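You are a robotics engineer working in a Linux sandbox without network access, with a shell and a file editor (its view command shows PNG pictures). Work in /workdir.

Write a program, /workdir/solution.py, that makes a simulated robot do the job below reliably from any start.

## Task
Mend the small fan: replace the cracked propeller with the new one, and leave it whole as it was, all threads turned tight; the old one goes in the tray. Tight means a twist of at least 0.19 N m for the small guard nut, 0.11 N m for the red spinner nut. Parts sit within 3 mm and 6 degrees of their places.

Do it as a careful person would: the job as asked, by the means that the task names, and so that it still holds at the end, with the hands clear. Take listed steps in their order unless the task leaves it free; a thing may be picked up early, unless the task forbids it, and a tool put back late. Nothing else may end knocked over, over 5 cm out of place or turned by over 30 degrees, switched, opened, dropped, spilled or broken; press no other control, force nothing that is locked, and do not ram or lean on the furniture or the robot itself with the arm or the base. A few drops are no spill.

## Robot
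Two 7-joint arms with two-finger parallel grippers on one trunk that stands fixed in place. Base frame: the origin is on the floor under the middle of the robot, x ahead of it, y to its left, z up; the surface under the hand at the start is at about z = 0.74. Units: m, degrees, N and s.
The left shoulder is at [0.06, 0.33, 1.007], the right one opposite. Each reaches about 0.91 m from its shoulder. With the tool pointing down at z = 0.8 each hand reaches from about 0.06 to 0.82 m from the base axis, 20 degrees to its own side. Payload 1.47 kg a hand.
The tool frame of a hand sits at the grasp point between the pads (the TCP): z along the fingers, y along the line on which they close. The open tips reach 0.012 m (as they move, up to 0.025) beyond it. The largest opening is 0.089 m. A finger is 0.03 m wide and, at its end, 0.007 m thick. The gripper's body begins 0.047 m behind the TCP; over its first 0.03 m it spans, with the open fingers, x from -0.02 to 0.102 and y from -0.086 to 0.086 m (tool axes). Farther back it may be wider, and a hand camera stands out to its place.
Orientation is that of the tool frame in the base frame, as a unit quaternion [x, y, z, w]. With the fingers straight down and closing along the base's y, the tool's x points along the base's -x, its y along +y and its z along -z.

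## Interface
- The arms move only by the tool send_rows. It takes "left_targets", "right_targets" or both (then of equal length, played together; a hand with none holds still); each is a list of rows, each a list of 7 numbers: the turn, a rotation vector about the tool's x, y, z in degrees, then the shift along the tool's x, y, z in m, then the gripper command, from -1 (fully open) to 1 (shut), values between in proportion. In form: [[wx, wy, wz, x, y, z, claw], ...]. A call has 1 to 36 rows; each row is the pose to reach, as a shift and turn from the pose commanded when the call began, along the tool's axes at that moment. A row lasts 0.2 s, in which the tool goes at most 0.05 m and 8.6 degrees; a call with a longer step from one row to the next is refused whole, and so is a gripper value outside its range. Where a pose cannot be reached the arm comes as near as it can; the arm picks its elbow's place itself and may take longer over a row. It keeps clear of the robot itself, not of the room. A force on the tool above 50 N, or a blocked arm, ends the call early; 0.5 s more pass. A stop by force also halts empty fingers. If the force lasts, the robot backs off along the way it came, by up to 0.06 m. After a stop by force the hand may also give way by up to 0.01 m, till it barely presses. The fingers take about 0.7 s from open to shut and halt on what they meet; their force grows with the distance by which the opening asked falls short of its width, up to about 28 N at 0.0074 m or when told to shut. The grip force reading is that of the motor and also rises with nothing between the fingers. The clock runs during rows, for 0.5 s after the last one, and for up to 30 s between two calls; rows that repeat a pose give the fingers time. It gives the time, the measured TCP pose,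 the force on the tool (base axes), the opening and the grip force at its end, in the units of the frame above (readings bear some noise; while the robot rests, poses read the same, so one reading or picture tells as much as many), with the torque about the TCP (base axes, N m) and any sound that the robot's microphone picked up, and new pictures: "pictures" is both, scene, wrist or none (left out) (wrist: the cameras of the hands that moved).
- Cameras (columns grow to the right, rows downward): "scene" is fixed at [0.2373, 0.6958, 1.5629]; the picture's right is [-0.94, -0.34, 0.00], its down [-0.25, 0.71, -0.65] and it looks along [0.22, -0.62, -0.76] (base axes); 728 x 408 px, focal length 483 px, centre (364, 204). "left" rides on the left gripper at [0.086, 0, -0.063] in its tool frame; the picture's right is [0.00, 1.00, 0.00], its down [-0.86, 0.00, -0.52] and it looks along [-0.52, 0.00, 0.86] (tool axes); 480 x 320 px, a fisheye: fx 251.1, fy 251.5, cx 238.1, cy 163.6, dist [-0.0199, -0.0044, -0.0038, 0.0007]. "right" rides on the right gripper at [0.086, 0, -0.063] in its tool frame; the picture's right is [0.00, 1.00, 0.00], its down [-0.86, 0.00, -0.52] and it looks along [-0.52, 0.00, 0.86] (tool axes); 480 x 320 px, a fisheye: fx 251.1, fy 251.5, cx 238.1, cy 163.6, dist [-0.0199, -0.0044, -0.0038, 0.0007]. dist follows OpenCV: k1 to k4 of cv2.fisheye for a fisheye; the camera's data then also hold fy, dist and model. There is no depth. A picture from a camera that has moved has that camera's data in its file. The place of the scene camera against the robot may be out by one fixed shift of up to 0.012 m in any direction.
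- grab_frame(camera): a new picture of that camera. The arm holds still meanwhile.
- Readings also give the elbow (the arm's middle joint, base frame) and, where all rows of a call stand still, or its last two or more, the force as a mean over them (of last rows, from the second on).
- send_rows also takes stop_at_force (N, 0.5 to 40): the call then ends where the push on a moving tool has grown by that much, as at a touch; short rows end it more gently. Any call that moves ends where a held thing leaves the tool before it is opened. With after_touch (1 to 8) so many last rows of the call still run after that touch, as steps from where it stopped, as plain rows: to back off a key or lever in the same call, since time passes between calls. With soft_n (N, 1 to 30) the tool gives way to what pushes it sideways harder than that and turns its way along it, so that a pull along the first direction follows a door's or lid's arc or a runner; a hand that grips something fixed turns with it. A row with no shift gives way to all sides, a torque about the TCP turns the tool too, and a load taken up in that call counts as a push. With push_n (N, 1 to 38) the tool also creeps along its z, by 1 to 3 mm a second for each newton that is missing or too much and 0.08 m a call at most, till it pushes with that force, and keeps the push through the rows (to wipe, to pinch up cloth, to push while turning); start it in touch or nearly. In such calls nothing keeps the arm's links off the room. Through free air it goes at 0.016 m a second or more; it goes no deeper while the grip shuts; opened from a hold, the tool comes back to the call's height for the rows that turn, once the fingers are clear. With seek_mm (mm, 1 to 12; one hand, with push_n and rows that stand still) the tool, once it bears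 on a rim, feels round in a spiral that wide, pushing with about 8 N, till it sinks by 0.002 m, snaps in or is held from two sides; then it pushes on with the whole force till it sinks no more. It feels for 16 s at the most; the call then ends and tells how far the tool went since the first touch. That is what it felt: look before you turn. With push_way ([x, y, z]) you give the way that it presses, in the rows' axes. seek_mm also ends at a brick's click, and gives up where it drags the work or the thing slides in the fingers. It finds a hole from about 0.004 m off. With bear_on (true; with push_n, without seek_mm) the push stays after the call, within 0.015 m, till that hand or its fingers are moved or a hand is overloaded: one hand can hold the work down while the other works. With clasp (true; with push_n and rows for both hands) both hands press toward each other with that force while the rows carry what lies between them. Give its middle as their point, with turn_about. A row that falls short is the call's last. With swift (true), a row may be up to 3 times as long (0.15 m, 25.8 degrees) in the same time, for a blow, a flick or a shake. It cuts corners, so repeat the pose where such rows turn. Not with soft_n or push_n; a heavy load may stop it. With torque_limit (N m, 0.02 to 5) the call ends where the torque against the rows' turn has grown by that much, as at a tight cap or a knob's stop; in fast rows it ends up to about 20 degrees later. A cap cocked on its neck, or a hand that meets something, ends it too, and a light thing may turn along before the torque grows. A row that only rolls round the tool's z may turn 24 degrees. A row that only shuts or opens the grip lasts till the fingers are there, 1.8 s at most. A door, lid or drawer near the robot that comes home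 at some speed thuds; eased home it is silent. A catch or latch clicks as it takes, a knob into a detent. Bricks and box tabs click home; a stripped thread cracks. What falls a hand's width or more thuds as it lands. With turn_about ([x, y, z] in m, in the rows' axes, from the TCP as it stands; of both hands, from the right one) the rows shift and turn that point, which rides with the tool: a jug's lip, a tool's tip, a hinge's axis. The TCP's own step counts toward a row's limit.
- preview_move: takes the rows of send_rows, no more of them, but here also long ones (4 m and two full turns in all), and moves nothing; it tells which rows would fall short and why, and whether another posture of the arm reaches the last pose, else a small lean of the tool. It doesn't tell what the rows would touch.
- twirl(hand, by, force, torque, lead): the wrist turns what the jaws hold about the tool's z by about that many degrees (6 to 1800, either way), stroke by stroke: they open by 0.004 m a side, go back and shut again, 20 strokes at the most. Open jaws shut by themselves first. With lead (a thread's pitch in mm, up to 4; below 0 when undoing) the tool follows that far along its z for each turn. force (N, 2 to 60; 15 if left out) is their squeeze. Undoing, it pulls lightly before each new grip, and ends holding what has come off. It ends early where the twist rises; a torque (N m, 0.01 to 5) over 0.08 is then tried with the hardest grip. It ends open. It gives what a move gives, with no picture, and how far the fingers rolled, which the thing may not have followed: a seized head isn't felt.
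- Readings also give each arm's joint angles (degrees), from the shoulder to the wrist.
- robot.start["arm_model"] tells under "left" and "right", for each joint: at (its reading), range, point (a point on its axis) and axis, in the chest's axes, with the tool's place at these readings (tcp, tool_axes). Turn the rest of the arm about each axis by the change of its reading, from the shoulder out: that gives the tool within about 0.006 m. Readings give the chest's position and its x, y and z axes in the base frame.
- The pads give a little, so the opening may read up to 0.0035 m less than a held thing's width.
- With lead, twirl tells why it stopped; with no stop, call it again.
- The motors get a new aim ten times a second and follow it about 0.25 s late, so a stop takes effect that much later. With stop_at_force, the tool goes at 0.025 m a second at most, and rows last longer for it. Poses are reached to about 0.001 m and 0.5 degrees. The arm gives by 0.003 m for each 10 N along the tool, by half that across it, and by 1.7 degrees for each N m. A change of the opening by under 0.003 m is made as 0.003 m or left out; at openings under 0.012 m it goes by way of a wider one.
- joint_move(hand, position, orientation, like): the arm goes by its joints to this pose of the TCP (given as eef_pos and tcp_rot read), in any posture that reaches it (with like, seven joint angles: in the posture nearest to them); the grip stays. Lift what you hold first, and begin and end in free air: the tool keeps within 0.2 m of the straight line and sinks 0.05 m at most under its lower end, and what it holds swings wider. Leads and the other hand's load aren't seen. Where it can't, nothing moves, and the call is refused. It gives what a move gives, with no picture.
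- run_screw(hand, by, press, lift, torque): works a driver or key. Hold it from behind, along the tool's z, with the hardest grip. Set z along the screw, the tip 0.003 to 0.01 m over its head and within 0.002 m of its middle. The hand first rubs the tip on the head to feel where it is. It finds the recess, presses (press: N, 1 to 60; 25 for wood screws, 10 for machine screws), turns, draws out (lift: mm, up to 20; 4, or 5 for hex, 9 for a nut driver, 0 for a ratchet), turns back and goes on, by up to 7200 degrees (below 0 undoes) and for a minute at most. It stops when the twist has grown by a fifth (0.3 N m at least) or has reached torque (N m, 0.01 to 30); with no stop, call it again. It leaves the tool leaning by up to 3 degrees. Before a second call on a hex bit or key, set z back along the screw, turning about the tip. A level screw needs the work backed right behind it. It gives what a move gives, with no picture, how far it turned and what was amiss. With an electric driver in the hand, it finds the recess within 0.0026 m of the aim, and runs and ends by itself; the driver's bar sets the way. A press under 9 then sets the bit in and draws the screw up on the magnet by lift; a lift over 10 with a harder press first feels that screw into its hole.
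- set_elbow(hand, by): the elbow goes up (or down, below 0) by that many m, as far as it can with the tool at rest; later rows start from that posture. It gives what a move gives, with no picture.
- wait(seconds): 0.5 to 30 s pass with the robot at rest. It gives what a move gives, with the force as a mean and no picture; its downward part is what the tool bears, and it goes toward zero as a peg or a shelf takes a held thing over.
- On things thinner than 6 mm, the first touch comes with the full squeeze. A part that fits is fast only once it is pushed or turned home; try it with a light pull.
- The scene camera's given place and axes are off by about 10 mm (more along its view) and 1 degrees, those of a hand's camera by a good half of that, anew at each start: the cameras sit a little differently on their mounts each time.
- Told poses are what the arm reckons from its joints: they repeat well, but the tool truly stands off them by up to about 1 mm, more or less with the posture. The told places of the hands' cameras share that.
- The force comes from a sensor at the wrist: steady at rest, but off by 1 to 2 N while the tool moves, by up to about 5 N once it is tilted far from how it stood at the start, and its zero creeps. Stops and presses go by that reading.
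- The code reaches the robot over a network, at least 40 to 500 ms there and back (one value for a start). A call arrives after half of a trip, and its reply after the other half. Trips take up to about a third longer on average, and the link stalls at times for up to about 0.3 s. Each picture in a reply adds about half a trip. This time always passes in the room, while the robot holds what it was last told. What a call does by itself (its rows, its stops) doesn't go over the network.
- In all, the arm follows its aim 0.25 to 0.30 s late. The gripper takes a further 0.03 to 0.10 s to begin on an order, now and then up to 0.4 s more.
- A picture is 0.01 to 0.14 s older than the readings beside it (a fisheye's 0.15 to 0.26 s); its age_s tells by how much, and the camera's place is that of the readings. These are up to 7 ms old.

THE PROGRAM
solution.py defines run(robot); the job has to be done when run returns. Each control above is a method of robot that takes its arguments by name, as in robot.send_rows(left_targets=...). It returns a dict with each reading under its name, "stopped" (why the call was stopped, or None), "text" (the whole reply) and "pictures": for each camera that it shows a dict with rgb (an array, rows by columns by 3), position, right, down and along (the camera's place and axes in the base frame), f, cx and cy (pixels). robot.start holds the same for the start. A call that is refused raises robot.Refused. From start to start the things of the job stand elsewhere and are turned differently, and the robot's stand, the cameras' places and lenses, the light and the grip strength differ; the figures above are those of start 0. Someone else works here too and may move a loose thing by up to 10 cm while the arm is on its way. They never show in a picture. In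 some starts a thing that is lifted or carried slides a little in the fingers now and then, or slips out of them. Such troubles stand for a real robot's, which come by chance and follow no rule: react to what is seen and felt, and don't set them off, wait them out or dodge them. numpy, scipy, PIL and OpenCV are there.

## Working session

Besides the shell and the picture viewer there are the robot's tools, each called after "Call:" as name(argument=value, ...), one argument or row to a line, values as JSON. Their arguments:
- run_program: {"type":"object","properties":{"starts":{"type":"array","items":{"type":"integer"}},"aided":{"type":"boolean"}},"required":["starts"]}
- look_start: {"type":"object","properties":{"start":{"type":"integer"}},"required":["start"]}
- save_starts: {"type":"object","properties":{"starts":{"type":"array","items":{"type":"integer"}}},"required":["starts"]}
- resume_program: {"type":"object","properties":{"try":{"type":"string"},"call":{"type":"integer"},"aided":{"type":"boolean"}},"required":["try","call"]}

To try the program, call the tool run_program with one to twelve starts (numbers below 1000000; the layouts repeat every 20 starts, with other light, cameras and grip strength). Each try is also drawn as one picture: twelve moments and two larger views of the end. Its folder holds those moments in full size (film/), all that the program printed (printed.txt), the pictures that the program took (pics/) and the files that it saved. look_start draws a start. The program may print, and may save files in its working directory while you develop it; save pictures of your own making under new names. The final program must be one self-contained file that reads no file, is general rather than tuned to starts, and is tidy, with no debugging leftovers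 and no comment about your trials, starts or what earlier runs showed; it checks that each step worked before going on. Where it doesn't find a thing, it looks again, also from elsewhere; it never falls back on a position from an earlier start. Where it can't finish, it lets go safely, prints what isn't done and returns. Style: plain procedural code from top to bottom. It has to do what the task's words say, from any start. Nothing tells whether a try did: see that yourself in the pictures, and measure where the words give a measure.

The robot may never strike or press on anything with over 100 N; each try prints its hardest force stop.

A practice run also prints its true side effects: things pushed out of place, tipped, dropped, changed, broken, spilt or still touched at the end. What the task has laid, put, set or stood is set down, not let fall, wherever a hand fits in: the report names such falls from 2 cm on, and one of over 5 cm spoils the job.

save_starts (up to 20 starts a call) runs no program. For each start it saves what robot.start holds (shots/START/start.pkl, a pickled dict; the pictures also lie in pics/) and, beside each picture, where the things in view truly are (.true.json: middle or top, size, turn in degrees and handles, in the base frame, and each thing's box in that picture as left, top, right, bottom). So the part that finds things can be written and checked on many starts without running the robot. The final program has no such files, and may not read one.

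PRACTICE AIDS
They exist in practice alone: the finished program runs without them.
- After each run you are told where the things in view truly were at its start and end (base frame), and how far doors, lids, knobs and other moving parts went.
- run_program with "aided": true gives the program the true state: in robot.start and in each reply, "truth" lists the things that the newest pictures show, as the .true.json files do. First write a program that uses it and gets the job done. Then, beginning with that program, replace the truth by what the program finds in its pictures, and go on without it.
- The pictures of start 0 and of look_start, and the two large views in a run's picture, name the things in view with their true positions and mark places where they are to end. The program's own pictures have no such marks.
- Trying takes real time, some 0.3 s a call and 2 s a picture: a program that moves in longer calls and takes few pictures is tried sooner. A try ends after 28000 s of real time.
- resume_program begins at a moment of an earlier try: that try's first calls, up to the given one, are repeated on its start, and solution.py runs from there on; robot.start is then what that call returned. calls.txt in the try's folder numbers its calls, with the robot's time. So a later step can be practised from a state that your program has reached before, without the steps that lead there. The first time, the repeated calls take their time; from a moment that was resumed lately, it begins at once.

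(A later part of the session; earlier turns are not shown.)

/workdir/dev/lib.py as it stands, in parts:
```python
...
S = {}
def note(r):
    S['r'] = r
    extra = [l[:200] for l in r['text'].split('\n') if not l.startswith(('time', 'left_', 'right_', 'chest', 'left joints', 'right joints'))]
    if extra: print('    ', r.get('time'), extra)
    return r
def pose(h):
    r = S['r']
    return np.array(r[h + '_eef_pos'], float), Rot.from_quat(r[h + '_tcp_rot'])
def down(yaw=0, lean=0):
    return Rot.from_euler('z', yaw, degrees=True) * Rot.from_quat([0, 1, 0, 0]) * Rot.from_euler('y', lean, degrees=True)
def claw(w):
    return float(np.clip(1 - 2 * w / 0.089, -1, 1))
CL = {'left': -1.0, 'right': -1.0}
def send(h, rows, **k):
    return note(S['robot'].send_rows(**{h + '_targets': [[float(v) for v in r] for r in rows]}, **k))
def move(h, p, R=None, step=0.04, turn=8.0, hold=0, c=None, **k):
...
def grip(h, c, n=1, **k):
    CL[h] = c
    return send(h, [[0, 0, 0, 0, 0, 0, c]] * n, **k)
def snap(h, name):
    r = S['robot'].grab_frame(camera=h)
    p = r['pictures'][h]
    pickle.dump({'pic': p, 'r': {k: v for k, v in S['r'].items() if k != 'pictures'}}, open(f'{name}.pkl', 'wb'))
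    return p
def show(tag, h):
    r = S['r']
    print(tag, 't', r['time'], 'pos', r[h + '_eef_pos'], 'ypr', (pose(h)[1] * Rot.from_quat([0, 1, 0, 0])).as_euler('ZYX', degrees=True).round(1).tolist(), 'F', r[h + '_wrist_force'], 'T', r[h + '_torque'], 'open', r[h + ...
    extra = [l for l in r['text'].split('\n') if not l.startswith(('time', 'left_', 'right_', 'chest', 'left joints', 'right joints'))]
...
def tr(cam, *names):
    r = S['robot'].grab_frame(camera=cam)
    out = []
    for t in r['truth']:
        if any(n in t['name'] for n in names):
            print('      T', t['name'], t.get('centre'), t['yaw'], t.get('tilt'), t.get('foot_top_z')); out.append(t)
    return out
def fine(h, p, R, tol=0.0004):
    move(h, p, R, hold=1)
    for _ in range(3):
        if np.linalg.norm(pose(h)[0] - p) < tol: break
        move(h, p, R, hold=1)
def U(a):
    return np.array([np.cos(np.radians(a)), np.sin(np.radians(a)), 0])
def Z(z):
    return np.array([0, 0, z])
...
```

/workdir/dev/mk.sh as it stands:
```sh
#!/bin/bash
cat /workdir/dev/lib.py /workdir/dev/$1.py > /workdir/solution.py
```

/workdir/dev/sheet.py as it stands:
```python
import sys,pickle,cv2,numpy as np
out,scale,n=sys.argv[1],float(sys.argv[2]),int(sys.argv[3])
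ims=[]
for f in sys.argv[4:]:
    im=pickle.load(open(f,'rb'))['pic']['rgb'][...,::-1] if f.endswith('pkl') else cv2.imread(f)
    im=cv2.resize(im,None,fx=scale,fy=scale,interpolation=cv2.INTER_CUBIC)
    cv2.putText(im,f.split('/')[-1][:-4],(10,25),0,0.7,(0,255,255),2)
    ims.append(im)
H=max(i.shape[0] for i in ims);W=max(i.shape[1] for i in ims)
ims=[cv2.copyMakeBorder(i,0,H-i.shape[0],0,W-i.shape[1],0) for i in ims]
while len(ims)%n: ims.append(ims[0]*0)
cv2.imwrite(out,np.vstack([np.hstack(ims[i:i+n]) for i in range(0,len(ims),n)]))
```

```bash
cd /workdir; cut -c1-230 $(ls -d runs/* | tail -1)/printed.txt | grep -v 'changed by as much' | grep -v '0.876\] -90.0 0'
```

```text
down t 9.8 pos [0.3896, -0.1834, 0.8948] ypr [-120.1, 0.1, 0.1] F [0.1, 0.1, -0.2] T [-0.02, 0.01, 0.0] open 0.0349 gf 0.0 J7 -31.1
grip t 11.8 pos [0.3898, -0.1832, 0.8961] ypr [-120.1, 0.1, 0.1] F [1.3, 0.8, -0.3] T [-0.08, 0.08, -0.03] open 0.026 gf 27.8 J7 -31.1
     14.3 ['heard: pop']
pull t 14.3 pos [0.3897, -0.1827, 0.9214] ypr [-120.1, 0.0, 0.0] F [0.1, 0.2, -0.4] T [-0.03, 0.02, 0.0] open 0.0147 gf 27.7 J7 -30.8
      T red spinner nut [0.455, -0.07, 0.9] -90.0 0 [0.891, 0.909]
      T black guard pin [0.392, -0.179, 0.937] -90.0 0 [0.924, 0.949]
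over hole t 25.2 pos [0.299, -0.3166, 0.8003] ypr [-0.0, 0.1, -0.1] F [0.1, 0.1, -0.2] T [-0.02, 0.02, 0.0] open 0.0147 gf 27.7 J7 -137.9
      T red spinner nut [0.455, -0.07, 0.9] -90.0 0 [0.891, 0.909]
      T black guard pin [0.294, -0.316, 0.772] 30.0 0 [0.759, 0.785]
in hole t 27.5 pos [0.2989, -0.3173, 0.7858] ypr [-0.0, -0.3, 0.1] F [0.3, 0.2, 0.8] T [0.0, 0.02, 0.0] open 0.0147 gf 28.0 J7 -137.1
down t 38.0 pos [0.3896, 0.044, 0.8952] ypr [-60.0, -0.2, -0.1] F [0.0, 0.1, -0.3] T [-0.02, 0.0, 0.0] open 0.0349 gf 0.0 J7 -74.4
grip t 40.1 pos [0.3898, 0.0436, 0.8961] ypr [-60.0, 0.2, 0.4] F [0.8, 0.4, -0.2] T [0.1, -0.12, -0.07] open 0.026 gf 28.1 J7 -74.5
     42.6 ['heard: pop']
pull t 42.6 pos [0.3901, 0.0439, 0.9216] ypr [-60.0, 0.4, -0.1] F [0.1, 0.1, -0.3] T [-0.02, 0.01, 0.0] open 0.0147 gf 27.9 J7 -74.2
      T red spinner nut [0.455, -0.07, 0.9] -90.0 0 [0.891, 0.909]
      T black guard pin [0.582, -0.068, 0.876] -89.0 0 [0.863, 0.888]
      T black guard pin [0.392, 0.04, 0.936] -90.0 1 [0.923, 0.949]
      T black guard pin [0.294, -0.317, 0.757] 30.0 0 [0.744, 0.77]
over hole t 52.2 pos [0.2909, -0.2851, 0.8002] ypr [0.2, -0.1, -0.0] F [0.0, 0.1, -0.2] T [-0.01, 0.0, 0.0] open 0.0147 gf 28.1 J7 -134.8
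      T red spinner nut [0.455, -0.07, 0.9] -90.0 0 [0.891, 0.909]
      T black guard pin [0.582, -0.068, 0.876] -89.0 0 [0.863, 0.888]
      T black guard pin [0.295, -0.285, 0.77] -30.0 1 [0.757, 0.783]
      T black guard pin [0.294, -0.317, 0.757] 30.0 0 [0.744, 0.77]
in hole t 54.4 pos [0.2915, -0.2851, 0.7876] ypr [0.0, -0.1, 0.0] F [0.4, 0.2, 0.4] T [0.0, 0.03, 0.01] open 0.0147 gf 27.4 J7 -134.0
down t 65.9 pos [0.5861, -0.0696, 0.8949] ypr [0.1, -0.2, -0.0] F [0.2, 0.1, -0.2] T [-0.02, 0.03, 0.0] open 0.0349 gf 0.0 J7 -171.9
grip t 67.9 pos [0.5862, -0.0683, 0.8962] ypr [0.2, 0.2, -0.1] F [1.1, 2.6, -0.3] T [0.02, 0.03, 0.03] open 0.026 gf 27.8 J7 -171.8
     70.6 ['heard: pop']
pull t 70.6 pos [0.5864, -0.0698, 0.9218] ypr [-0.3, -0.0, -0.1] F [0.0, 0.0, 0.1] T [0.0, 0.0, 0.0] open 0.0147 gf 27.7 J7 -170.3
      T red spinner nut [0.455, -0.07, 0.9] -90.0 0 [0.891, 0.909]
      T black guard pin [0.583, -0.068, 0.934] -90.0 2 [0.921, 0.947]
      T black guard pin [0.296, -0.285, 0.757] -30.0 0 [0.744, 0.77]
      T black guard pin [0.294, -0.317, 0.757] 30.0 0 [0.744, 0.77]
over hole t 80.2 pos [0.2989, -0.2523, 0.7999] ypr [-0.2, -0.1, -0.2] F [0.1, 0.0, -0.4] T [0.0, 0.01, 0.0] open 0.0147 gf 27.9 J7 -129.4
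      T red spinner nut [0.455, -0.07, 0.9] -90.0 0 [0.891, 0.909]
      T black guard pin [0.296, -0.252, 0.769] -90.0 1 [0.756, 0.782]
      T black guard pin [0.296, -0.285, 0.757] -30.0 0 [0.744, 0.77]
      T black guard pin [0.294, -0.317, 0.757] 30.0 0 [0.744, 0.77]
in hole t 81.6 pos [0.2993, -0.2523, 0.7987] ypr [-0.2, -0.1, -0.1] F [0.0, -0.2, 0.2] T [-0.02, 0.02, 0.0] open 0.0147 gf 27.7 J7 -129.4
grip t 99.4 pos [0.4553, -0.0698, 0.9414] ypr [89.5, 0.2, 0.2] F [-0.1, 0.0, -0.2] T [-0.05, 0.0, -0.02] open 0.0399 gf 28.0 J7 -46.4
lift t 101.3 pos [0.4552, -0.0698, 0.9516] ypr [90.0, 0.2, 0.2] F [0.1, -0.1, -1.4] T [0.02, 0.02, -0.01] open 0.0399 gf 27.9 J7 -45.8
lift t 103.2 pos [0.4551, -0.0704, 1.021] ypr [90.0, -0.4, -0.1] F [0.3, -0.1, -1.4] T [0.02, 0.04, -0.01] open 0.0399 gf 27.3 J7 -45.1
      T small front guard [0.465, -0.07, 0.98] -90.0 1 [0.948, 1.012]
carry t 107.3 pos [0.373, 0.4698, 1.0208] ypr [90.2, -0.1, -0.1] F [0.2, -0.4, -1.3] T [0.05, 0.03, -0.01] open 0.0399 gf 27.4 J7 -94.2
      T small front guard [0.383, 0.47, 0.979] -90.0 0 [0.948, 1.01]
     186.0 ['fingers rolled: -720.0', 'strokes: 6']
twirl t 186.0 pos [0.4552, -0.0705, 0.9187] ypr [-90.8, -0.5, -0.2] F [-0.1, 0.2, -0.4] T [-0.04, -0.02, 0.0] open 0.0447 gf 0.2 J7 -55.2
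      T red spinner nut [0.455, -0.07, 0.902] -89.0 0 [0.893, 0.911]
      T cracked propeller [0.455, -0.08, 0.874] -90.0 0 [0.857, 0.891]
     251.3 ['fingers rolled: -720.0', 'strokes: 6']
twirl t 251.3 pos [0.4551, -0.0698, 0.9201] ypr [-90.8, -0.5, 0.2] F [0.0, 0.0, -0.4] T [0.0, -0.01, 0.0] open 0.0447 gf 0.1 J7 -54.4
      T red spinner nut [0.455, -0.07, 0.904] -88.0 0 [0.895, 0.913]
      T cracked propeller [0.455, -0.08, 0.874] -90.0 0 [0.857, 0.891]
     315.3 ['fingers rolled: -720.0', 'strokes: 6', 'stopped: it has come off its thread and is still held']
twirl t 315.3 pos [0.4551, -0.0698, 0.9279] ypr [-90.6, -0.5, 0.3] F [-0.1, 0.0, -0.7] T [-0.02, -0.02, 0.0] open 0.03 gf 27.6 J7 -54.5
      T red spinner nut [0.455, -0.07, 0.911] -87.0 0 [0.902, 0.92]
      T cracked propeller [0.455, -0.08, 0.874] -90.0 0 [0.857, 0.891]
up t 318.1 pos [0.4551, -0.0693, 0.9777] ypr [-90.6, -0.5, 0.3] F [-0.1, -0.1, -0.6] T [0.0, -0.03, 0.0] open 0.03 gf 28.1 J7 -55.3
      T red spinner nut [0.455, -0.069, 0.961] -87.0 0 [0.952, 0.97]
```

```bash
cd /workdir; python3 - <<'EOF'
s=open('dev/lib.py').read()
s=s.replace("if extra: print('    ', r.get('time'), extra)","if extra: print('    ', r.get('time'), [e.replace('the force on the tool changed by as much as was asked; the commanded pose now lies on the row\\'s line, as far along as the tool got', 'touch') for e in extra])")
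open('dev/lib.py','w').write(s)
EOF
cat > dev/e6.py <<'EOF'
def run(robot):
    S['robot'] = robot
    note(robot.wait(seconds=0.5))
    CL[L] = CL[R] = 1
    show('L', L); show('R', R)
    C = np.array([0.455, -0.07, 0])
    G = np.array([0.375, 0.47, 0])
    snap(R, 'a0')
    N = np.array([0.28, -0.17, 0])
    move(R, N + Z(0.98), down(-90))
    move(R, N + Z(0.78), down(-90))
    move(R, N + Z(0.755), down(-90), step=0.003, stop_at_force=3); show('nut down', R); tr(R, 'red spinner')
    grip(R, claw(0.045)); move(R, N + Z(0.83), down(-90), hold=2); snap(R, 'a1'); tr(R, 'red spinner')
    move(R, N + Z(1.0), down(-90))
    move(R, C + Z(1.0), down(-90), c=claw(0.055))
    move(R, C + Z(0.93), down(-90), hold=2); snap(R, 'a2')
    fine(R, C + Z(0.93), down(-90))
    move(R, C + Z(0.88), down(-90), step=0.003, stop_at_force=3); show('hub', R); tr(R, 'cracked'); snap(R, 'a3')
    move(R, pose(R)[0] + Z(0.003), down(-90)); grip(R, 1); show('grip', R); tr(R, 'cracked')
    p0 = pose(R)[0]
    for dz in (0.003, 0.008, 0.02, 0.06):
        move(R, p0 + Z(dz), down(-90), step=0.004, hold=2); show('lift', R)
    tr(R, 'cracked'); snap(R, 'a4')
    T = np.array([0.458, -0.363, 0])
    move(R, T + Z(0.97), down(-90))
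    move(R, T + Z(0.81), down(-90))
    move(R, T + Z(0.77), down(-90), step=0.003, stop_at_force=3); show('tray', R); tr(R, 'cracked')
    grip(R, claw(0.055)); move(R, T + Z(0.97), down(-90)); tr(R, 'cracked')
    move(R, C + Z(0.97), down(-90), hold=2); snap(R, 'a5')
    move(R, C + Z(0.92), down(-90), hold=2); snap(R, 'a6')
    move(R, C + Z(0.96) + [0, -0.05, 0], down(-90), hold=2); snap(R, 'a7')
    move(R, C + Z(0.93) + [0, -0.05, 0], down(-90, 20), hold=2); snap(R, 'a8')
    move(R, C + Z(0.95), down(-90), c=claw(0.064))
    fine(R, C + Z(0.89), down(-90))
    move(R, C + Z(0.85), down(-90), step=0.003, stop_at_force=3); show('gnut', R); snap(R, 'a9')
EOF
dev/mk.sh e6
```

```text
(no output)
```

Call:
resume_program(
  try="006_start0",
  call=84,
  aided=true,
)

```text
start 0: the program ran to its end; ended at 382 s after 52 calls; force stops 0; side effects: guard front is still touched; picture: runs/007_start0/film.png
truly, at the start (base frame, m): new propeller middle [0.4, 0.251, 0.757], turned -138.0 degrees; small front guard middle [0.465, -0.07, 0.9], turned -90.0 degrees; small rear guard middle [0.465, -0.07, 0.855], turned -90.0 degrees; small guard nut middle [0.455, -0.07, 0.842], turned -90.0 degrees; red spinner nut middle [0.455, -0.07, 0.9], turned -90.0 degrees; black guard pin middle [0.582, -0.07, 0.876], turned -90.0 degrees; black guard pin middle [0.391, 0.04, 0.876], turned -90.0 degrees; black guard pin middle [0.392, -0.18, 0.876], turned -90.0 degrees; cracked propeller middle [0.455, -0.08, 0.874], turned -90.0 degrees; guard scrap top [0.458, -0.363, 0.744], turned -109.0 degrees
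truly, at the end (base frame, m): new propeller middle [0.4, 0.251, 0.757], turned -138.0 degrees; small front guard middle [0.383, 0.47, 0.979], turned -89.0 degrees; small rear guard middle [0.465, -0.07, 0.855], turned -90.0 degrees; small guard nut middle [0.455, -0.07, 0.842], turned -90.0 degrees; red spinner nut middle [0.281, -0.17, 0.749], turned -85.0 degrees; black guard pin middle [0.296, -0.253, 0.757], turned -79.0 degrees; black guard pin middle [0.296, -0.285, 0.757], turned -30.0 degrees; black guard pin middle [0.294, -0.317, 0.757], turned 30.0 degrees; cracked propeller middle [0.458, -0.373, 0.761], turned -90.0 degrees; guard scrap top [0.458, -0.363, 0.744], turned -109.0 degrees; yellow cross screwdriver middle [0.519, 0.625, 0.848], turned 83.0 degrees; rubber cord bush middle [0.385, 0.62, 0.755], turned -90.0 degrees; tray middle [0.458, -0.363, 0.755], turned -109.0 degrees; red fibre washer middle [0.31, 0.68, 0.751], turned -90.0 degrees; grey pivot cap middle [0.385, 0.69, 0.747], turned -90.0 degrees; pointer dial middle [0.465, 0.69, 0.751], turned -60.0 degrees
L t 319.8 pos [0.373, 0.4698, 1.0205] ypr [90.1, -0.1, -0.1] F [0.1, 0.1, -1.6] T [-0.02, 0.01, 0.0] open 0.0399 gf 28.0 J7 -94.2
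R t 319.8 pos [0.455, -0.0694, 0.9773] ypr [-90.6, -0.5, 0.3] F [-0.1, 0.0, -0.6] T [-0.02, -0.02, 0.0] open 0.03 gf 27.8 J7 -55.3
     326.2 ['stopped in row 8 (right hand): touch']
nut down t 326.2 pos [0.2809, -0.1696, 0.7653] ypr [-89.6, 0.0, 0.0] F [-0.5, -0.1, 0.4] T [-0.03, -0.06, 0.01] open 0.03 gf 27.5 J7 -60.3
      T red spinner nut [0.281, -0.17, 0.749] -86.0 0 [0.74, 0.758]
      T red spinner nut [0.281, -0.17, 0.749] -85.0 0 [0.74, 0.758]
     342.4 ['stopped in row 12 (right hand): touch']
hub t 342.4 pos [0.455, -0.0698, 0.9011] ypr [-89.8, -0.2, -0.1] F [-0.4, -0.1, 0.2] T [-0.02, 0.0, 0.01] open 0.0548 gf 0.5 J7 -55.5
      T cracked propeller [0.455, -0.08, 0.874] -90.0 2 [0.854, 0.894]
grip t 345.5 pos [0.4549, -0.0697, 0.9042] ypr [-90.1, -0.2, 0.0] F [-0.3, -0.2, -0.4] T [0.0, -0.04, 0.0] open 0.0424 gf 27.5 J7 -55.2
      T cracked propeller [0.455, -0.08, 0.874] -90.0 0 [0.857, 0.891]
lift t 347.0 pos [0.4551, -0.07, 0.9071] ypr [-90.1, 0.5, 0.3] F [-0.2, -0.5, -1.2] T [-0.02, -0.04, 0.0] open 0.0424 gf 27.8 J7 -55.8
lift t 348.5 pos [0.4551, -0.0701, 0.9119] ypr [-90.2, -0.2, 0.0] F [0.0, -0.1, -1.3] T [0.01, 0.0, 0.0] open 0.0424 gf 27.4 J7 -55.4
lift t 350.4 pos [0.455, -0.0693, 0.9246] ypr [-89.6, -0.2, -0.0] F [0.0, -0.4, -1.2] T [0.0, -0.03, 0.0] open 0.0424 gf 28.0 J7 -56.0
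lift t 353.5 pos [0.4547, -0.0695, 0.9638] ypr [-90.1, 0.2, -0.1] F [0.0, 0.0, -1.1] T [-0.02, -0.01, 0.0] open 0.0424 gf 27.4 J7 -56.6
      T cracked propeller [0.455, -0.079, 0.933] -90.0 0 [0.916, 0.951]
     360.5 ['stopped in row 9 (right hand): touch']
tray t 360.5 pos [0.4578, -0.3631, 0.7912] ypr [-90.2, -0.1, -0.1] F [-0.3, -0.3, -0.1] T [0.01, -0.05, 0.01] open 0.0424 gf 27.8 J7 -95.6
      T cracked propeller [0.458, -0.373, 0.761] -90.0 0 [0.744, 0.778]
      T cracked propeller [0.458, -0.373, 0.761] -90.0 0 [0.744, 0.778]
     381.5 ['stopped in row 14 (right hand): touch']
gnut t 381.5 pos [0.4551, -0.0709, 0.8565] ypr [-90.2, 0.2, 0.1] F [-0.6, -0.4, 0.1] T [0.0, -0.06, 0.0] open 0.064 gf 0.0 J7 -54.4
```

```bash
cd /workdir; d=$(ls -d runs/* | tail -1); cut -c1-200 $d/printed.txt | head -16; cd $d;  python3 ../../dev/sheet.py ../../v/a.png 1.3 3 a0.pkl a1.pkl a2.pkl a3.pkl a5.pkl a6.pkl a7.pkl a8.pkl a9.pkl
```

```text
L t 319.8 pos [0.373, 0.4698, 1.0205] ypr [90.1, -0.1, -0.1] F [0.1, 0.1, -1.6] T [-0.02, 0.01, 0.0] open 0.0399 gf 28.0 J7 -94.2
R t 319.8 pos [0.455, -0.0694, 0.9773] ypr [-90.6, -0.5, 0.3] F [-0.1, 0.0, -0.6] T [-0.02, -0.02, 0.0] open 0.03 gf 27.8 J7 -55.3
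     326.2 ['stopped in row 8 (right hand): touch']
nut down t 326.2 pos [0.2809, -0.1696, 0.7653] ypr [-89.6, 0.0, 0.0] F [-0.5, -0.1, 0.4] T [-0.03, -0.06, 0.01] open 0.03 gf 27.5 J7 -60.3
      T red spinner nut [0.281, -0.17, 0.749] -86.0 0 [0.74, 0.758]
      T red spinner nut [0.281, -0.17, 0.749] -85.0 0 [0.74, 0.758]
     342.4 ['stopped in row 12 (right hand): touch']
hub t 342.4 pos [0.455, -0.0698, 0.9011] ypr [-89.8, -0.2, -0.1] F [-0.4, -0.1, 0.2] T [-0.02, 0.0, 0.01] open 0.0548 gf 0.5 J7 -55.5
      T cracked propeller [0.455, -0.08, 0.874] -90.0 2 [0.854, 0.894]
grip t 345.5 pos [0.4549, -0.0697, 0.9042] ypr [-90.1, -0.2, 0.0] F [-0.3, -0.2, -0.4] T [0.0, -0.04, 0.0] open 0.0424 gf 27.5 J7 -55.2
      T cracked propeller [0.455, -0.08, 0.874] -90.0 0 [0.857, 0.891]
lift t 347.0 pos [0.4551, -0.07, 0.9071] ypr [-90.1, 0.5, 0.3] F [-0.2, -0.5, -1.2] T [-0.02, -0.04, 0.0] open 0.0424 gf 27.8 J7 -55.8
lift t 348.5 pos [0.4551, -0.0701, 0.9119] ypr [-90.2, -0.2, 0.0] F [0.0, -0.1, -1.3] T [0.01, 0.0, 0.0] open 0.0424 gf 27.4 J7 -55.4
lift t 350.4 pos [0.455, -0.0693, 0.9246] ypr [-89.6, -0.2, -0.0] F [0.0, -0.4, -1.2] T [0.0, -0.03, 0.0] open 0.0424 gf 28.0 J7 -56.0
lift t 353.5 pos [0.4547, -0.0695, 0.9638] ypr [-90.1, 0.2, -0.1] F [0.0, 0.0, -1.1] T [-0.02, -0.01, 0.0] open 0.0424 gf 27.4 J7 -56.6
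      T cracked propeller [0.455, -0.079, 0.933] -90.0 0 [0.916, 0.951]
```

View /workdir/v/a.png

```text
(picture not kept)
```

```bash
cd /workdir; ls runs; tail -2 runs/007_start0/calls.txt; cat > dev/e7.py <<'EOF'
def run(robot):
    S['robot'] = robot
    note(robot.wait(seconds=0.5))
    CL[L] = 1; CL[R] = claw(0.064)
    show('L', L); show('R', R)
    C = np.array([0.455, -0.07, 0])
    fine(R, C + Z(0.861), down(-90)); grip(R, 1); show('grip', R); tr(R, 'guard nut')
    for a in (-5, -10, -15, -20, -25, -30):
        move(R, pose(R)[0], down(-90 + a), turn=2, hold=3); show('turn %d' % a, R); tr(R, 'guard nut')
        if abs(S['r']['right_torque'][2]) > 0.3: break
    grip(R, claw(0.064)); move(R, C + Z(1.0), down(-90)); tr(R, 'guard nut')
    move(R, [0.3, -0.4, 1.1], down(0), c=-1)
    G = np.array([0.62, 0.12, 0])
    G = np.array([0.375, 0.47, 0])
    move(L, G + Z(0.83), down(90))
    move(L, G + Z(0.80), down(90), step=0.003, stop_at_force=3); show('guard down', L); tr(L, 'front', 'new')
    grip(L, claw(0.055)); move(L, G + Z(0.98), down(90), hold=2); snap(L, 'a0'); t = tr(L, 'front', 'new')
    # hub is 0.010 from the box middle
    yaw = -138
    Hb = np.array([0.4, 0.251, 0]) - 0.010 * U(yaw)
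    move(L, Hb + Z(0.9), down(yaw + 180), hold=2); snap(L, 'a1')
    fine(L, Hb + Z(0.81), down(yaw + 180)); snap(L, 'a2')
    move(L, Hb + Z(0.787), down(yaw + 180), step=0.003, stop_at_force=3); show('hub', L)
    grip(L, 1); show('grip', L); tr(L, 'new')
    move(L, Hb + Z(0.97), down(yaw + 180), hold=2); snap(L, 'a3')
    move(L, C + Z(0.97), down(90), hold=2); snap(L, 'a4')
    fine(L, C + Z(0.955), down(90)); tr(L, 'new')
    move(L, C + Z(0.898), down(90), step=0.003, stop_at_force=3); show('on shaft', L); tr(L, 'new'); snap(L, 'a5')
    grip(L, claw(0.055)); move(L, C + Z(0.97), down(90), hold=2); snap(L, 'a6'); tr(L, 'new')
    move(L, [0.35, 0.4, 1.1], down(90))
    N = np.array([0.281, -0.17, 0])
    move(R, N + Z(1.0), down(-90), c=claw(0.045))
    fine(R, N + Z(0.79), down(-90)); move(R, N + Z(0.7665), down(-90), step=0.004, stop_at_force=3); grip(R, 1); show('nut', R)
    move(R, N + Z(0.97), down(-90)); move(R, C + Z(0.97), down(-90)); fine(R, C + Z(0.935), down(-90)); tr(R, 'red spinner')
    move(R, C + Z(0.915), down(-90), step=0.002, stop_at_force=3); show('on thread', R); tr(R, 'red spinner')
EOF
dev/mk.sh e7
```

```text
002_start0
003_start0
004_start0
005_start0
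006_start0
007_start0
135 381.5 s send_rows
136 381.6 s grab_frame
```

Call:
resume_program(
  try="007_start0",
  call=136,
  aided=true,
)

```text
start 0: the program ran to its end; ended at 468 s after 70 calls; force stops 0; side effects: guard spinner is still touched; picture: runs/008_start0/film.png
truly, at the start (base frame, m): new propeller middle [0.4, 0.251, 0.757], turned -138.0 degrees; small front guard middle [0.465, -0.07, 0.9], turned -90.0 degrees; small rear guard middle [0.465, -0.07, 0.855], turned -90.0 degrees; small guard nut middle [0.455, -0.07, 0.842], turned -90.0 degrees; red spinner nut middle [0.455, -0.07, 0.9], turned -90.0 degrees; black guard pin middle [0.582, -0.07, 0.876], turned -90.0 degrees; black guard pin middle [0.391, 0.04, 0.876], turned -90.0 degrees; black guard pin middle [0.392, -0.18, 0.876], turned -90.0 degrees; cracked propeller middle [0.455, -0.08, 0.874], turned -90.0 degrees; guard scrap top [0.458, -0.363, 0.744], turned -109.0 degrees
truly, at the end (base frame, m): new propeller middle [0.455, -0.08, 0.874], turned -90.0 degrees; small front guard middle [0.385, 0.47, 0.77], turned -89.0 degrees; small rear guard middle [0.465, -0.07, 0.855], turned -90.0 degrees; small guard nut middle [0.455, -0.07, 0.842], turned -120.0 degrees; red spinner nut middle [0.455, -0.07, 0.906], turned -83.0 degrees; black guard pin middle [0.296, -0.253, 0.757], turned -79.0 degrees; black guard pin middle [0.296, -0.285, 0.757], turned -30.0 degrees; black guard pin middle [0.294, -0.317, 0.757], turned 30.0 degrees; cracked propeller middle [0.458, -0.373, 0.761], turned -90.0 degrees; tray middle [0.458, -0.363, 0.755], turned -109.0 degrees; leaflet middle [0.747, 0.203, 0.873], turned -103.0 degrees
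 [-105.0, 0.0, 0.0] F [-0.4, 0.1, -0.7] T [-0.02, -0.05, 0.02] open 0.05 gf 27.6 J7 -39.8
      T small guard nut [0.455, -0.07, 0.842] -105.0 0 [0.835, 0.849]
turn -20 t 397.6 pos [0.455, -0.0699, 0.8609] ypr [-109.7, 0.0, 0.0] F [-0.1, 0.0, -0.6] T [-0.04, -0.02, 0.03] open 0.05 gf 27.7 J7 -35.0
      T small guard nut [0.455, -0.07, 0.842] -110.0 0 [0.835, 0.849]
turn -25 t 399.7 pos [0.455, -0.0699, 0.8608] ypr [-115.4, 0.0, 0.0] F [0.8, 0.3, -0.5] T [-0.21, -0.35, -0.05] open 0.05 gf 27.5 J7 -29.4
      T small guard nut [0.455, -0.07, 0.842] -115.0 0 [0.835, 0.849]
turn -30 t 401.8 pos [0.455, -0.0699, 0.8608] ypr [-119.7, -0.2, 0.0] F [0.4, -0.3, -0.5] T [-0.15, -0.23, -0.12] open 0.05 gf 26.9 J7 -24.9
      T small guard nut [0.455, -0.07, 0.842] -120.0 0 [0.835, 0.849]
      T small guard nut [0.455, -0.07, 0.842] -120.0 0 [0.835, 0.849]
     413.1 ['stopped in row 9 (left hand): touch']
guard down t 413.1 pos [0.3746, 0.4695, 0.8116] ypr [90.0, 0.1, -0.1] F [-0.3, -0.4, -0.1] T [0.02, 0.11, 0.03] open 0.0399 gf 27.7 J7 -101.3
      T new propeller [0.4, 0.251, 0.757] -138.0 0 [0.74, 0.774]
      T small front guard [0.385, 0.47, 0.77] -89.0 0 [0.74, 0.8]
      T new propeller [0.4, 0.251, 0.757] -138.0 0 [0.74, 0.774]
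      T small front guard [0.385, 0.47, 0.77] -89.0 0 [0.74, 0.8]
hub t 427.1 pos [0.4076, 0.258, 0.7863] ypr [41.8, 0.2, 0.1] F [-0.6, 0.0, -0.2] T [0.01, -0.08, -0.01] open 0.0552 gf 0.0 J7 -126.4
grip t 428.8 pos [0.4075, 0.2582, 0.7866] ypr [41.7, -0.2, -0.1] F [0.0, 0.0, 0.1] T [0.03, -0.04, -0.01] open 0.0424 gf 27.8 J7 -125.8
      T new propeller [0.4, 0.251, 0.757] -139.0 0 [0.74, 0.774]
      T new propeller [0.455, -0.081, 0.922] -90.0 0 [0.905, 0.94]
     438.4 ['stopped in row 4 (left hand): touch']
on shaft t 438.4 pos [0.4553, -0.0697, 0.9496] ypr [90.2, -0.6, 0.1] F [-0.2, 1.0, -0.9] T [0.09, 0.03, 0.0] open 0.0424 gf 28.1 J7 -48.5
      T new propeller [0.455, -0.08, 0.917] -90.0 0 [0.9, 0.935]
      T new propeller [0.455, -0.08, 0.874] -90.0 0 [0.857, 0.891]
nut t 457.7 pos [0.281, -0.17, 0.767] ypr [-90.2, -0.1, -0.1] F [-0.2, 0.0, -0.6] T [-0.02, -0.04, 0.01] open 0.03 gf 28.1 J7 -62.2
      T red spinner nut [0.455, -0.07, 0.917] -82.0 0 [0.908, 0.926]
     467.2 ['stopped in row 7 (right hand): touch']
on thread t 467.2 pos [0.4552, -0.0704, 0.9244] ypr [-90.1, -0.2, -0.1] F [0.1, 0.0, -0.3] T [-0.03, -0.02, 0.0] open 0.0296 gf 28.1 J7 -55.3
      T red spinner nut [0.455, -0.07, 0.906] -83.0 0 [0.897, 0.915]
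```

```bash
cd /workdir; cat > dev/e8.py <<'EOF'
def run(robot):
    S['robot'] = robot
    note(robot.wait(seconds=0.5))
    CL[L] = -1; CL[R] = 1
    C = np.array([0.455, -0.07, 0])
    for k in range(3):
        note(robot.twirl(hand=R, by=1200, force=20, lead=1.0, torque=0.2)); show('twirl', R); tr(R, 'red spinner', 'new')
        if S['r']['stopped']: break
    CL[R] = claw(0.045)
    fine(R, C + Z(0.917), down(-90)); grip(R, 1)
    for a in (-3, -6, -9, -12, -15, -18):
        move(R, pose(R)[0], down(-90 + a), turn=2, hold=3); show('turn %d' % a, R); tr(R, 'red spinner')
        if abs(S['r']['right_torque'][2]) > 0.3: break
    grip(R, claw(0.045)); move(R, C + Z(1.0), down(-90)); move(R, [0.3, -0.4, 1.1], down(0), c=-1)
    G = np.array([0.375, 0.47, 0])
    move(L, G + Z(1.0), down(90), c=claw(0.05)); fine(L, G + Z(0.83), down(90))
    move(L, G + Z(0.8116), down(90), step=0.004, stop_at_force=3); grip(L, 1); show('grip', L)
    move(L, G + Z(1.02), down(90)); move(L, C + Z(1.02), down(89), hold=2); snap(L, 'a0')
    fine(L, C + Z(0.955), down(89)); tr(L, 'front'); snap(L, 'a1')
    move(L, C + Z(0.935), down(89), step=0.002, stop_at_force=3); show('guard on', L); tr(L, 'front')
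    grip(L, claw(0.05)); move(L, C + Z(1.02), down(90)); tr(L, 'front'); move(L, [0.35, 0.4, 1.1], down(90))
    for i, a in enumerate([240, 120, 0]):
        P = C + (0.127 + 0.004) * U(a)
        yaw = {240: -120, 120: -60, 0: 0}[a]
        side = 1 if a != 120 else -1
        H = C + [-0.16 + 0.004 * side, -0.215 + 0.032 * (i - 1), 0]
        move(R, H + Z(0.97), down(0), c=claw(0.027))
        fine(R, H + Z(0.80), down(0)); fine(R, H + Z(0.7845), down(0)); grip(R, 1); show('grip', R)
        move(R, H + Z(0.80), down(0), step=0.004); move(R, H + Z(0.97), down(0))
        move(R, P + Z(0.97), down(yaw))
        fine(R, P + Z(0.92), down(yaw)); tr(R, 'black')
        move(R, P + Z(0.90), down(yaw), step=0.002, stop_at_force=3); show('touch', R); tr(R, 'black')
        z0 = pose(R)[0][2]
        for k in range(8):
            send(R, [[0, 0, 0, 0, 0, 0.0015, 1]] * 3); show('push', R)
            if S['r']['right_wrist_force'][2] > 25: break
        tr(R, 'black')
        grip(R, claw(0.035)); move(R, P + Z(0.98), down(yaw))
    move(R, [0.3, -0.3, 1.1], down(0), c=-1)
EOF
dev/mk.sh e8; tail -1 runs/008_start0/calls.txt
```

```text
206 467.4 s grab_frame
```

Call:
resume_program(
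  try="008_start0",
  call=206,
  aided=true,
)

```text
start 0: the program ran to its end; ended at 791 s after 132 calls; force stops 4, the hardest at 70 N; side effects: none; picture: runs/009_start0/film.png
truly, at the start (base frame, m): new propeller middle [0.4, 0.251, 0.757], turned -138.0 degrees; small front guard middle [0.465, -0.07, 0.9], turned -90.0 degrees; small rear guard middle [0.465, -0.07, 0.855], turned -90.0 degrees; small guard nut middle [0.455, -0.07, 0.842], turned -90.0 degrees; red spinner nut middle [0.455, -0.07, 0.9], turned -90.0 degrees; black guard pin middle [0.582, -0.07, 0.876], turned -90.0 degrees; black guard pin middle [0.391, 0.04, 0.876], turned -90.0 degrees; black guard pin middle [0.392, -0.18, 0.876], turned -90.0 degrees; cracked propeller middle [0.455, -0.08, 0.874], turned -90.0 degrees; guard scrap top [0.458, -0.363, 0.744], turned -109.0 degrees
truly, at the end (base frame, m): new propeller middle [0.396, 0.248, 0.757], turned -142.0 degrees; small front guard middle [0.465, -0.07, 0.9], turned -90.0 degrees; small rear guard middle [0.465, -0.07, 0.855], turned -90.0 degrees; small guard nut middle [0.455, -0.07, 0.842], turned -120.0 degrees; red spinner nut middle [0.455, -0.07, 0.9], turned -86.0 degrees; black guard pin middle [0.582, -0.07, 0.881], turned -77.0 degrees; black guard pin middle [0.391, 0.041, 0.88], turned -93.0 degrees; black guard pin middle [0.392, -0.179, 0.88], turned -86.0 degrees; cracked propeller middle [0.458, -0.373, 0.761], turned -90.0 degrees; guard scrap top [0.458, -0.363, 0.744], turned -109.0 degrees; yellow cross screwdriver middle [0.519, 0.625, 0.848], turned 83.0 degrees; tray middle [0.458, -0.363, 0.755], turned -109.0 degrees; rubber cord bush middle [0.385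, 0.62, 0.755], turned -90.0 degrees
n [0.582, -0.07, 0.892] -77.0 0 [0.879, 0.905]
      T black guard pin [0.391, 0.041, 0.88] -93.0 2 [0.867, 0.893]
      T black guard pin [0.392, -0.179, 0.88] -86.0 3 [0.867, 0.893]
     774.8 ['stops so far: 4, the hardest at 70 N', 'stopped in row 6 (right hand): touch']
touch t 774.8 pos [0.5859, -0.0702, 0.9122] ypr [-0.1, -0.1, -0.2] F [0.2, 0.4, -0.9] T [-0.02, -0.02, 0.01] open 0.0147 gf 27.8 J7 -160.1
      T black guard pin [0.582, -0.07, 0.884] -77.0 1 [0.872, 0.897]
      T black guard pin [0.391, 0.041, 0.88] -93.0 2 [0.867, 0.893]
      T black guard pin [0.392, -0.179, 0.88] -86.0 3 [0.867, 0.893]
     776.4 ['stops so far: 4, the hardest at 70 N']
push t 776.4 pos [0.5859, -0.0702, 0.9122] ypr [-0.1, -0.1, -0.2] F [-0.7, -0.2, 1.6] T [-0.03, 0.0, 0.01] open 0.0147 gf 27.9 J7 -160.1
     777.7 ['stops so far: 4, the hardest at 70 N']
push t 777.7 pos [0.5859, -0.0702, 0.9122] ypr [-0.1, -0.1, -0.2] F [-1.0, -0.4, 3.4] T [-0.05, 0.05, 0.01] open 0.0147 gf 28.2 J7 -160.1
     779.0 ['stops so far: 4, the hardest at 70 N']
push t 779.0 pos [0.586, -0.0702, 0.9117] ypr [-0.1, -0.1, -0.2] F [-2.1, -0.9, 5.7] T [-0.06, 0.08, 0.02] open 0.0147 gf 27.3 J7 -160.2
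     780.3 ['stops so far: 4, the hardest at 70 N']
push t 780.3 pos [0.586, -0.0702, 0.9111] ypr [-0.1, -0.1, -0.2] F [-2.8, -1.3, 7.3] T [-0.07, 0.12, 0.01] open 0.0147 gf 27.5 J7 -160.2
     781.6 ['stops so far: 4, the hardest at 70 N']
push t 781.6 pos [0.5861, -0.0702, 0.9106] ypr [-0.1, -0.1, -0.2] F [-3.5, -1.6, 8.7] T [-0.09, 0.15, 0.02] open 0.0147 gf 27.3 J7 -160.2
     782.9 ['stops so far: 4, the hardest at 70 N']
push t 782.9 pos [0.5858, -0.0701, 0.9087] ypr [-0.1, -0.1, -0.2] F [-3.1, -1.5, 8.4] T [-0.07, 0.16, 0.01] open 0.0147 gf 27.8 J7 -160.2
     784.2 ['stops so far: 4, the hardest at 70 N']
push t 784.2 pos [0.5858, -0.0701, 0.9086] ypr [-0.1, -0.1, -0.2] F [-4.2, -2.0, 11.2] T [-0.09, 0.23, 0.01] open 0.0147 gf 28.0 J7 -160.2
     785.5 ['stops so far: 4, the hardest at 70 N']
push t 785.5 pos [0.5861, -0.07, 0.9085] ypr [-0.1, -0.1, -0.1] F [-4.2, -2.1, 12.3] T [-0.09, 0.22, 0.01] open 0.0147 gf 28.3 J7 -160.2
      T black guard pin [0.582, -0.07, 0.881] -77.0 2 [0.868, 0.894]
      T black guard pin [0.391, 0.041, 0.88] -93.0 2 [0.867, 0.893]
      T black guard pin [0.392, -0.179, 0.88] -86.0 3 [0.867, 0.893]
     787.3 ['stops so far: 4, the hardest at 70 N']
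     788.4 ['stops so far: 4, the hardest at 70 N']
     791.1 ['stops so far: 4, the hardest at 70 N']
```

```bash
cd /workdir; d=$(ls -d runs/* | tail -1); cut -c1-200 $d/printed.txt | grep -v '0.757\]' | sed 's/ypr.* F /F /' | head -70
```

```text
     469.4 ['stops so far: 1, the hardest at 52 N']
     534.0 ['stops so far: 1, the hardest at 52 N', 'fingers rolled: 1110.0', 'strokes: 7']
twirl t 534.0 pos [0.4548, -0.0698, 0.921] F [-0.2, 0.0, -0.6] T [-0.01, -0.03, 0.01] open 0.0447 gf 0.0 J7 155.6
      T red spinner nut [0.455, -0.07, 0.903] -114.0 0 [0.894, 0.912]
     595.2 ['stops so far: 1, the hardest at 52 N', 'fingers rolled: 900.0', 'strokes: 6']
twirl t 595.2 pos [0.4548, -0.0701, 0.918] F [-0.1, 0.0, -0.6] T [-0.03, -0.02, 0.01] open 0.0443 gf 0.0 J7 156.0
      T red spinner nut [0.455, -0.07, 0.901] 70.0 0 [0.892, 0.91]
     620.1 ['stops so far: 1, the hardest at 52 N', 'fingers rolled: 132.0', 'strokes: 3', 'stopped: the twist at the wrist rose to the torque asked for']
twirl t 620.1 pos [0.4552, -0.0701, 0.9175] F [0.0, 0.0, -0.7] T [-0.03, -0.02, 0.02] open 0.0437 gf 0.0 J7 86.8
      T red spinner nut [0.455, -0.07, 0.9] -81.0 0 [0.891, 0.909]
     624.9 ['stops so far: 1, the hardest at 52 N']
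     626.0 ['stops so far: 1, the hardest at 52 N']
     627.1 ['stops so far: 1, the hardest at 52 N']
     628.2 ['stops so far: 1, the hardest at 52 N']
     629.5 ['stops so far: 1, the hardest at 52 N']
     631.2 ['stops so far: 1, the hardest at 52 N']
turn -3 t 631.2 pos [0.455, -0.0693, 0.9169] F [2.4, 0.9, -0.8] T [-0.01, -0.22, 0.16] open 0.0296 gf 27.9 J7 -52.0
      T red spinner nut [0.455, -0.07, 0.9] -83.0 0 [0.891, 0.909]
     633.1 ['stops so far: 1, the hardest at 52 N']
turn -6 t 633.1 pos [0.4552, -0.0691, 0.917] F [3.4, 1.0, -0.4] T [-0.05, -0.02, 0.07] open 0.0292 gf 27.5 J7 -49.9
      T red spinner nut [0.455, -0.07, 0.9] -83.0 0 [0.891, 0.909]
     635.1 ['stops so far: 1, the hardest at 52 N']
turn -9 t 635.1 pos [0.4552, -0.0692, 0.9171] F [2.9, 0.7, -0.7] T [0.0, -0.17, 0.14] open 0.0288 gf 28.1 J7 -46.6
      T red spinner nut [0.455, -0.07, 0.9] -83.0 0 [0.891, 0.909]
     637.0 ['stops so far: 1, the hardest at 52 N']
turn -12 t 637.0 pos [0.4551, -0.0691, 0.9171] F [3.4, 1.0, -0.6] T [0.0, -0.16, 0.14] open 0.0288 gf 27.9 J7 -42.8
      T red spinner nut [0.455, -0.07, 0.9] -86.0 0 [0.891, 0.909]
     638.9 ['stops so far: 1, the hardest at 52 N']
turn -15 t 638.9 pos [0.4556, -0.0689, 0.9173] F [3.6, 0.7, -0.9] T [-0.03, -0.24, 0.44] open 0.0283 gf 28.4 J7 -41.1
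      T red spinner nut [0.455, -0.07, 0.9] -86.0 0 [0.891, 0.909]
     640.7 ['stops so far: 1, the hardest at 52 N']
     642.0 ['stops so far: 1, the hardest at 52 N']
     645.9 ['stops so far: 1, the hardest at 52 N']
     647.2 ['stops so far: 1, the hardest at 52 N']
     649.1 ['stops so far: 1, the hardest at 52 N']
     651.0 ['stops so far: 1, the hardest at 52 N']
     652.8 ['stops so far: 1, the hardest at 52 N']
     654.6 ['stops so far: 1, the hardest at 52 N']
grip t 654.6 pos [0.3741, 0.4703, 0.8115] F [-0.3, 0.4, 0.0] T [0.01, 0.02, -0.01] open 0.0399 gf 28.0 J7 -81.7
     656.5 ['stops so far: 1, the hardest at 52 N']
     660.4 ['stops so far: 1, the hardest at 52 N']
     662.0 ['stops so far: 1, the hardest at 52 N']
     663.3 ['stops so far: 1, the hardest at 52 N']
      T small front guard [0.465, -0.07, 0.914] -90.0 0 [0.882, 0.945]
     666.4 ['stops so far: 1, the hardest at 52 N', 'stopped in row 10 (left hand): touch']
guard on t 666.4 pos [0.4552, -0.0695, 0.9413] F [0.0, -0.5, 0.1] T [-0.01, 0.1, 0.19] open 0.0399 gf 27.2 J7 -51.2
      T small front guard [0.465, -0.07, 0.9] -90.0 0 [0.87, 0.93]
     667.8 ['stops so far: 1, the hardest at 52 N']
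     669.1 ['stops so far: 1, the hardest at 52 N']
      T small front guard [0.465, -0.07, 0.9] -90.0 0 [0.87, 0.93]
     672.7 ['stops so far: 1, the hardest at 52 N']
     675.0 ['stops so far: 1, the hardest at 52 N']
     676.9 ['stops so far: 1, the hardest at 52 N']
     678.0 ['stops so far: 2, the hardest at 57 N', 'stopped in row 2 (right hand): the force on the tool passed its limit at 57 N (the readings are from after the stop); the commanded pose is now the
     679.1 ['stops so far: 2, the hardest at 57 N']
     680.2 ['stops so far: 2, the hardest at 57 N']
     681.4 ['stops so far: 2, the hardest at 57 N']
     682.5 ['stops so far: 2, the hardest at 57 N']
grip t 682.5 pos [0.3002, -0.3161, 0.7864] F [-0.7, 2.1, 15.5] T [0.14, 0.06, 0.0] open 0.0147 gf 27.4 J7 -152.4
     684.0 ['stops so far: 2, the hardest at 57 N']
     685.7 ['stops so far: 2, the hardest at 57 N']
     689.6 ['stops so far: 2, the hardest at 57 N']
     690.9 ['stops so far: 2, the hardest at 57 N']
     692.0 ['stops so far: 2, the hardest at 57 N']
     693.1 ['stops so far: 2, the hardest at 57 N']
     694.2 ['stops so far: 2, the hardest at 57 N']
      T black guard pin [0.391, -0.179, 0.89] -86.0 11 [0.876, 0.905]
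     696.3 ['stops so far: 2, the hardest at 57 N', 'stopped in row 6 (right hand): touch']
touch t 696.3 pos [0.3897, -0.1831, 0.9141] F [0.5, 0.4, -1.8] T [-0.03, -0.06, 0.01] open 0.0147 gf 28.2 J7 -37.2
      T black guard pin [0.392, -0.179, 0.884] -86.0 6 [0.87, 0.898]
```

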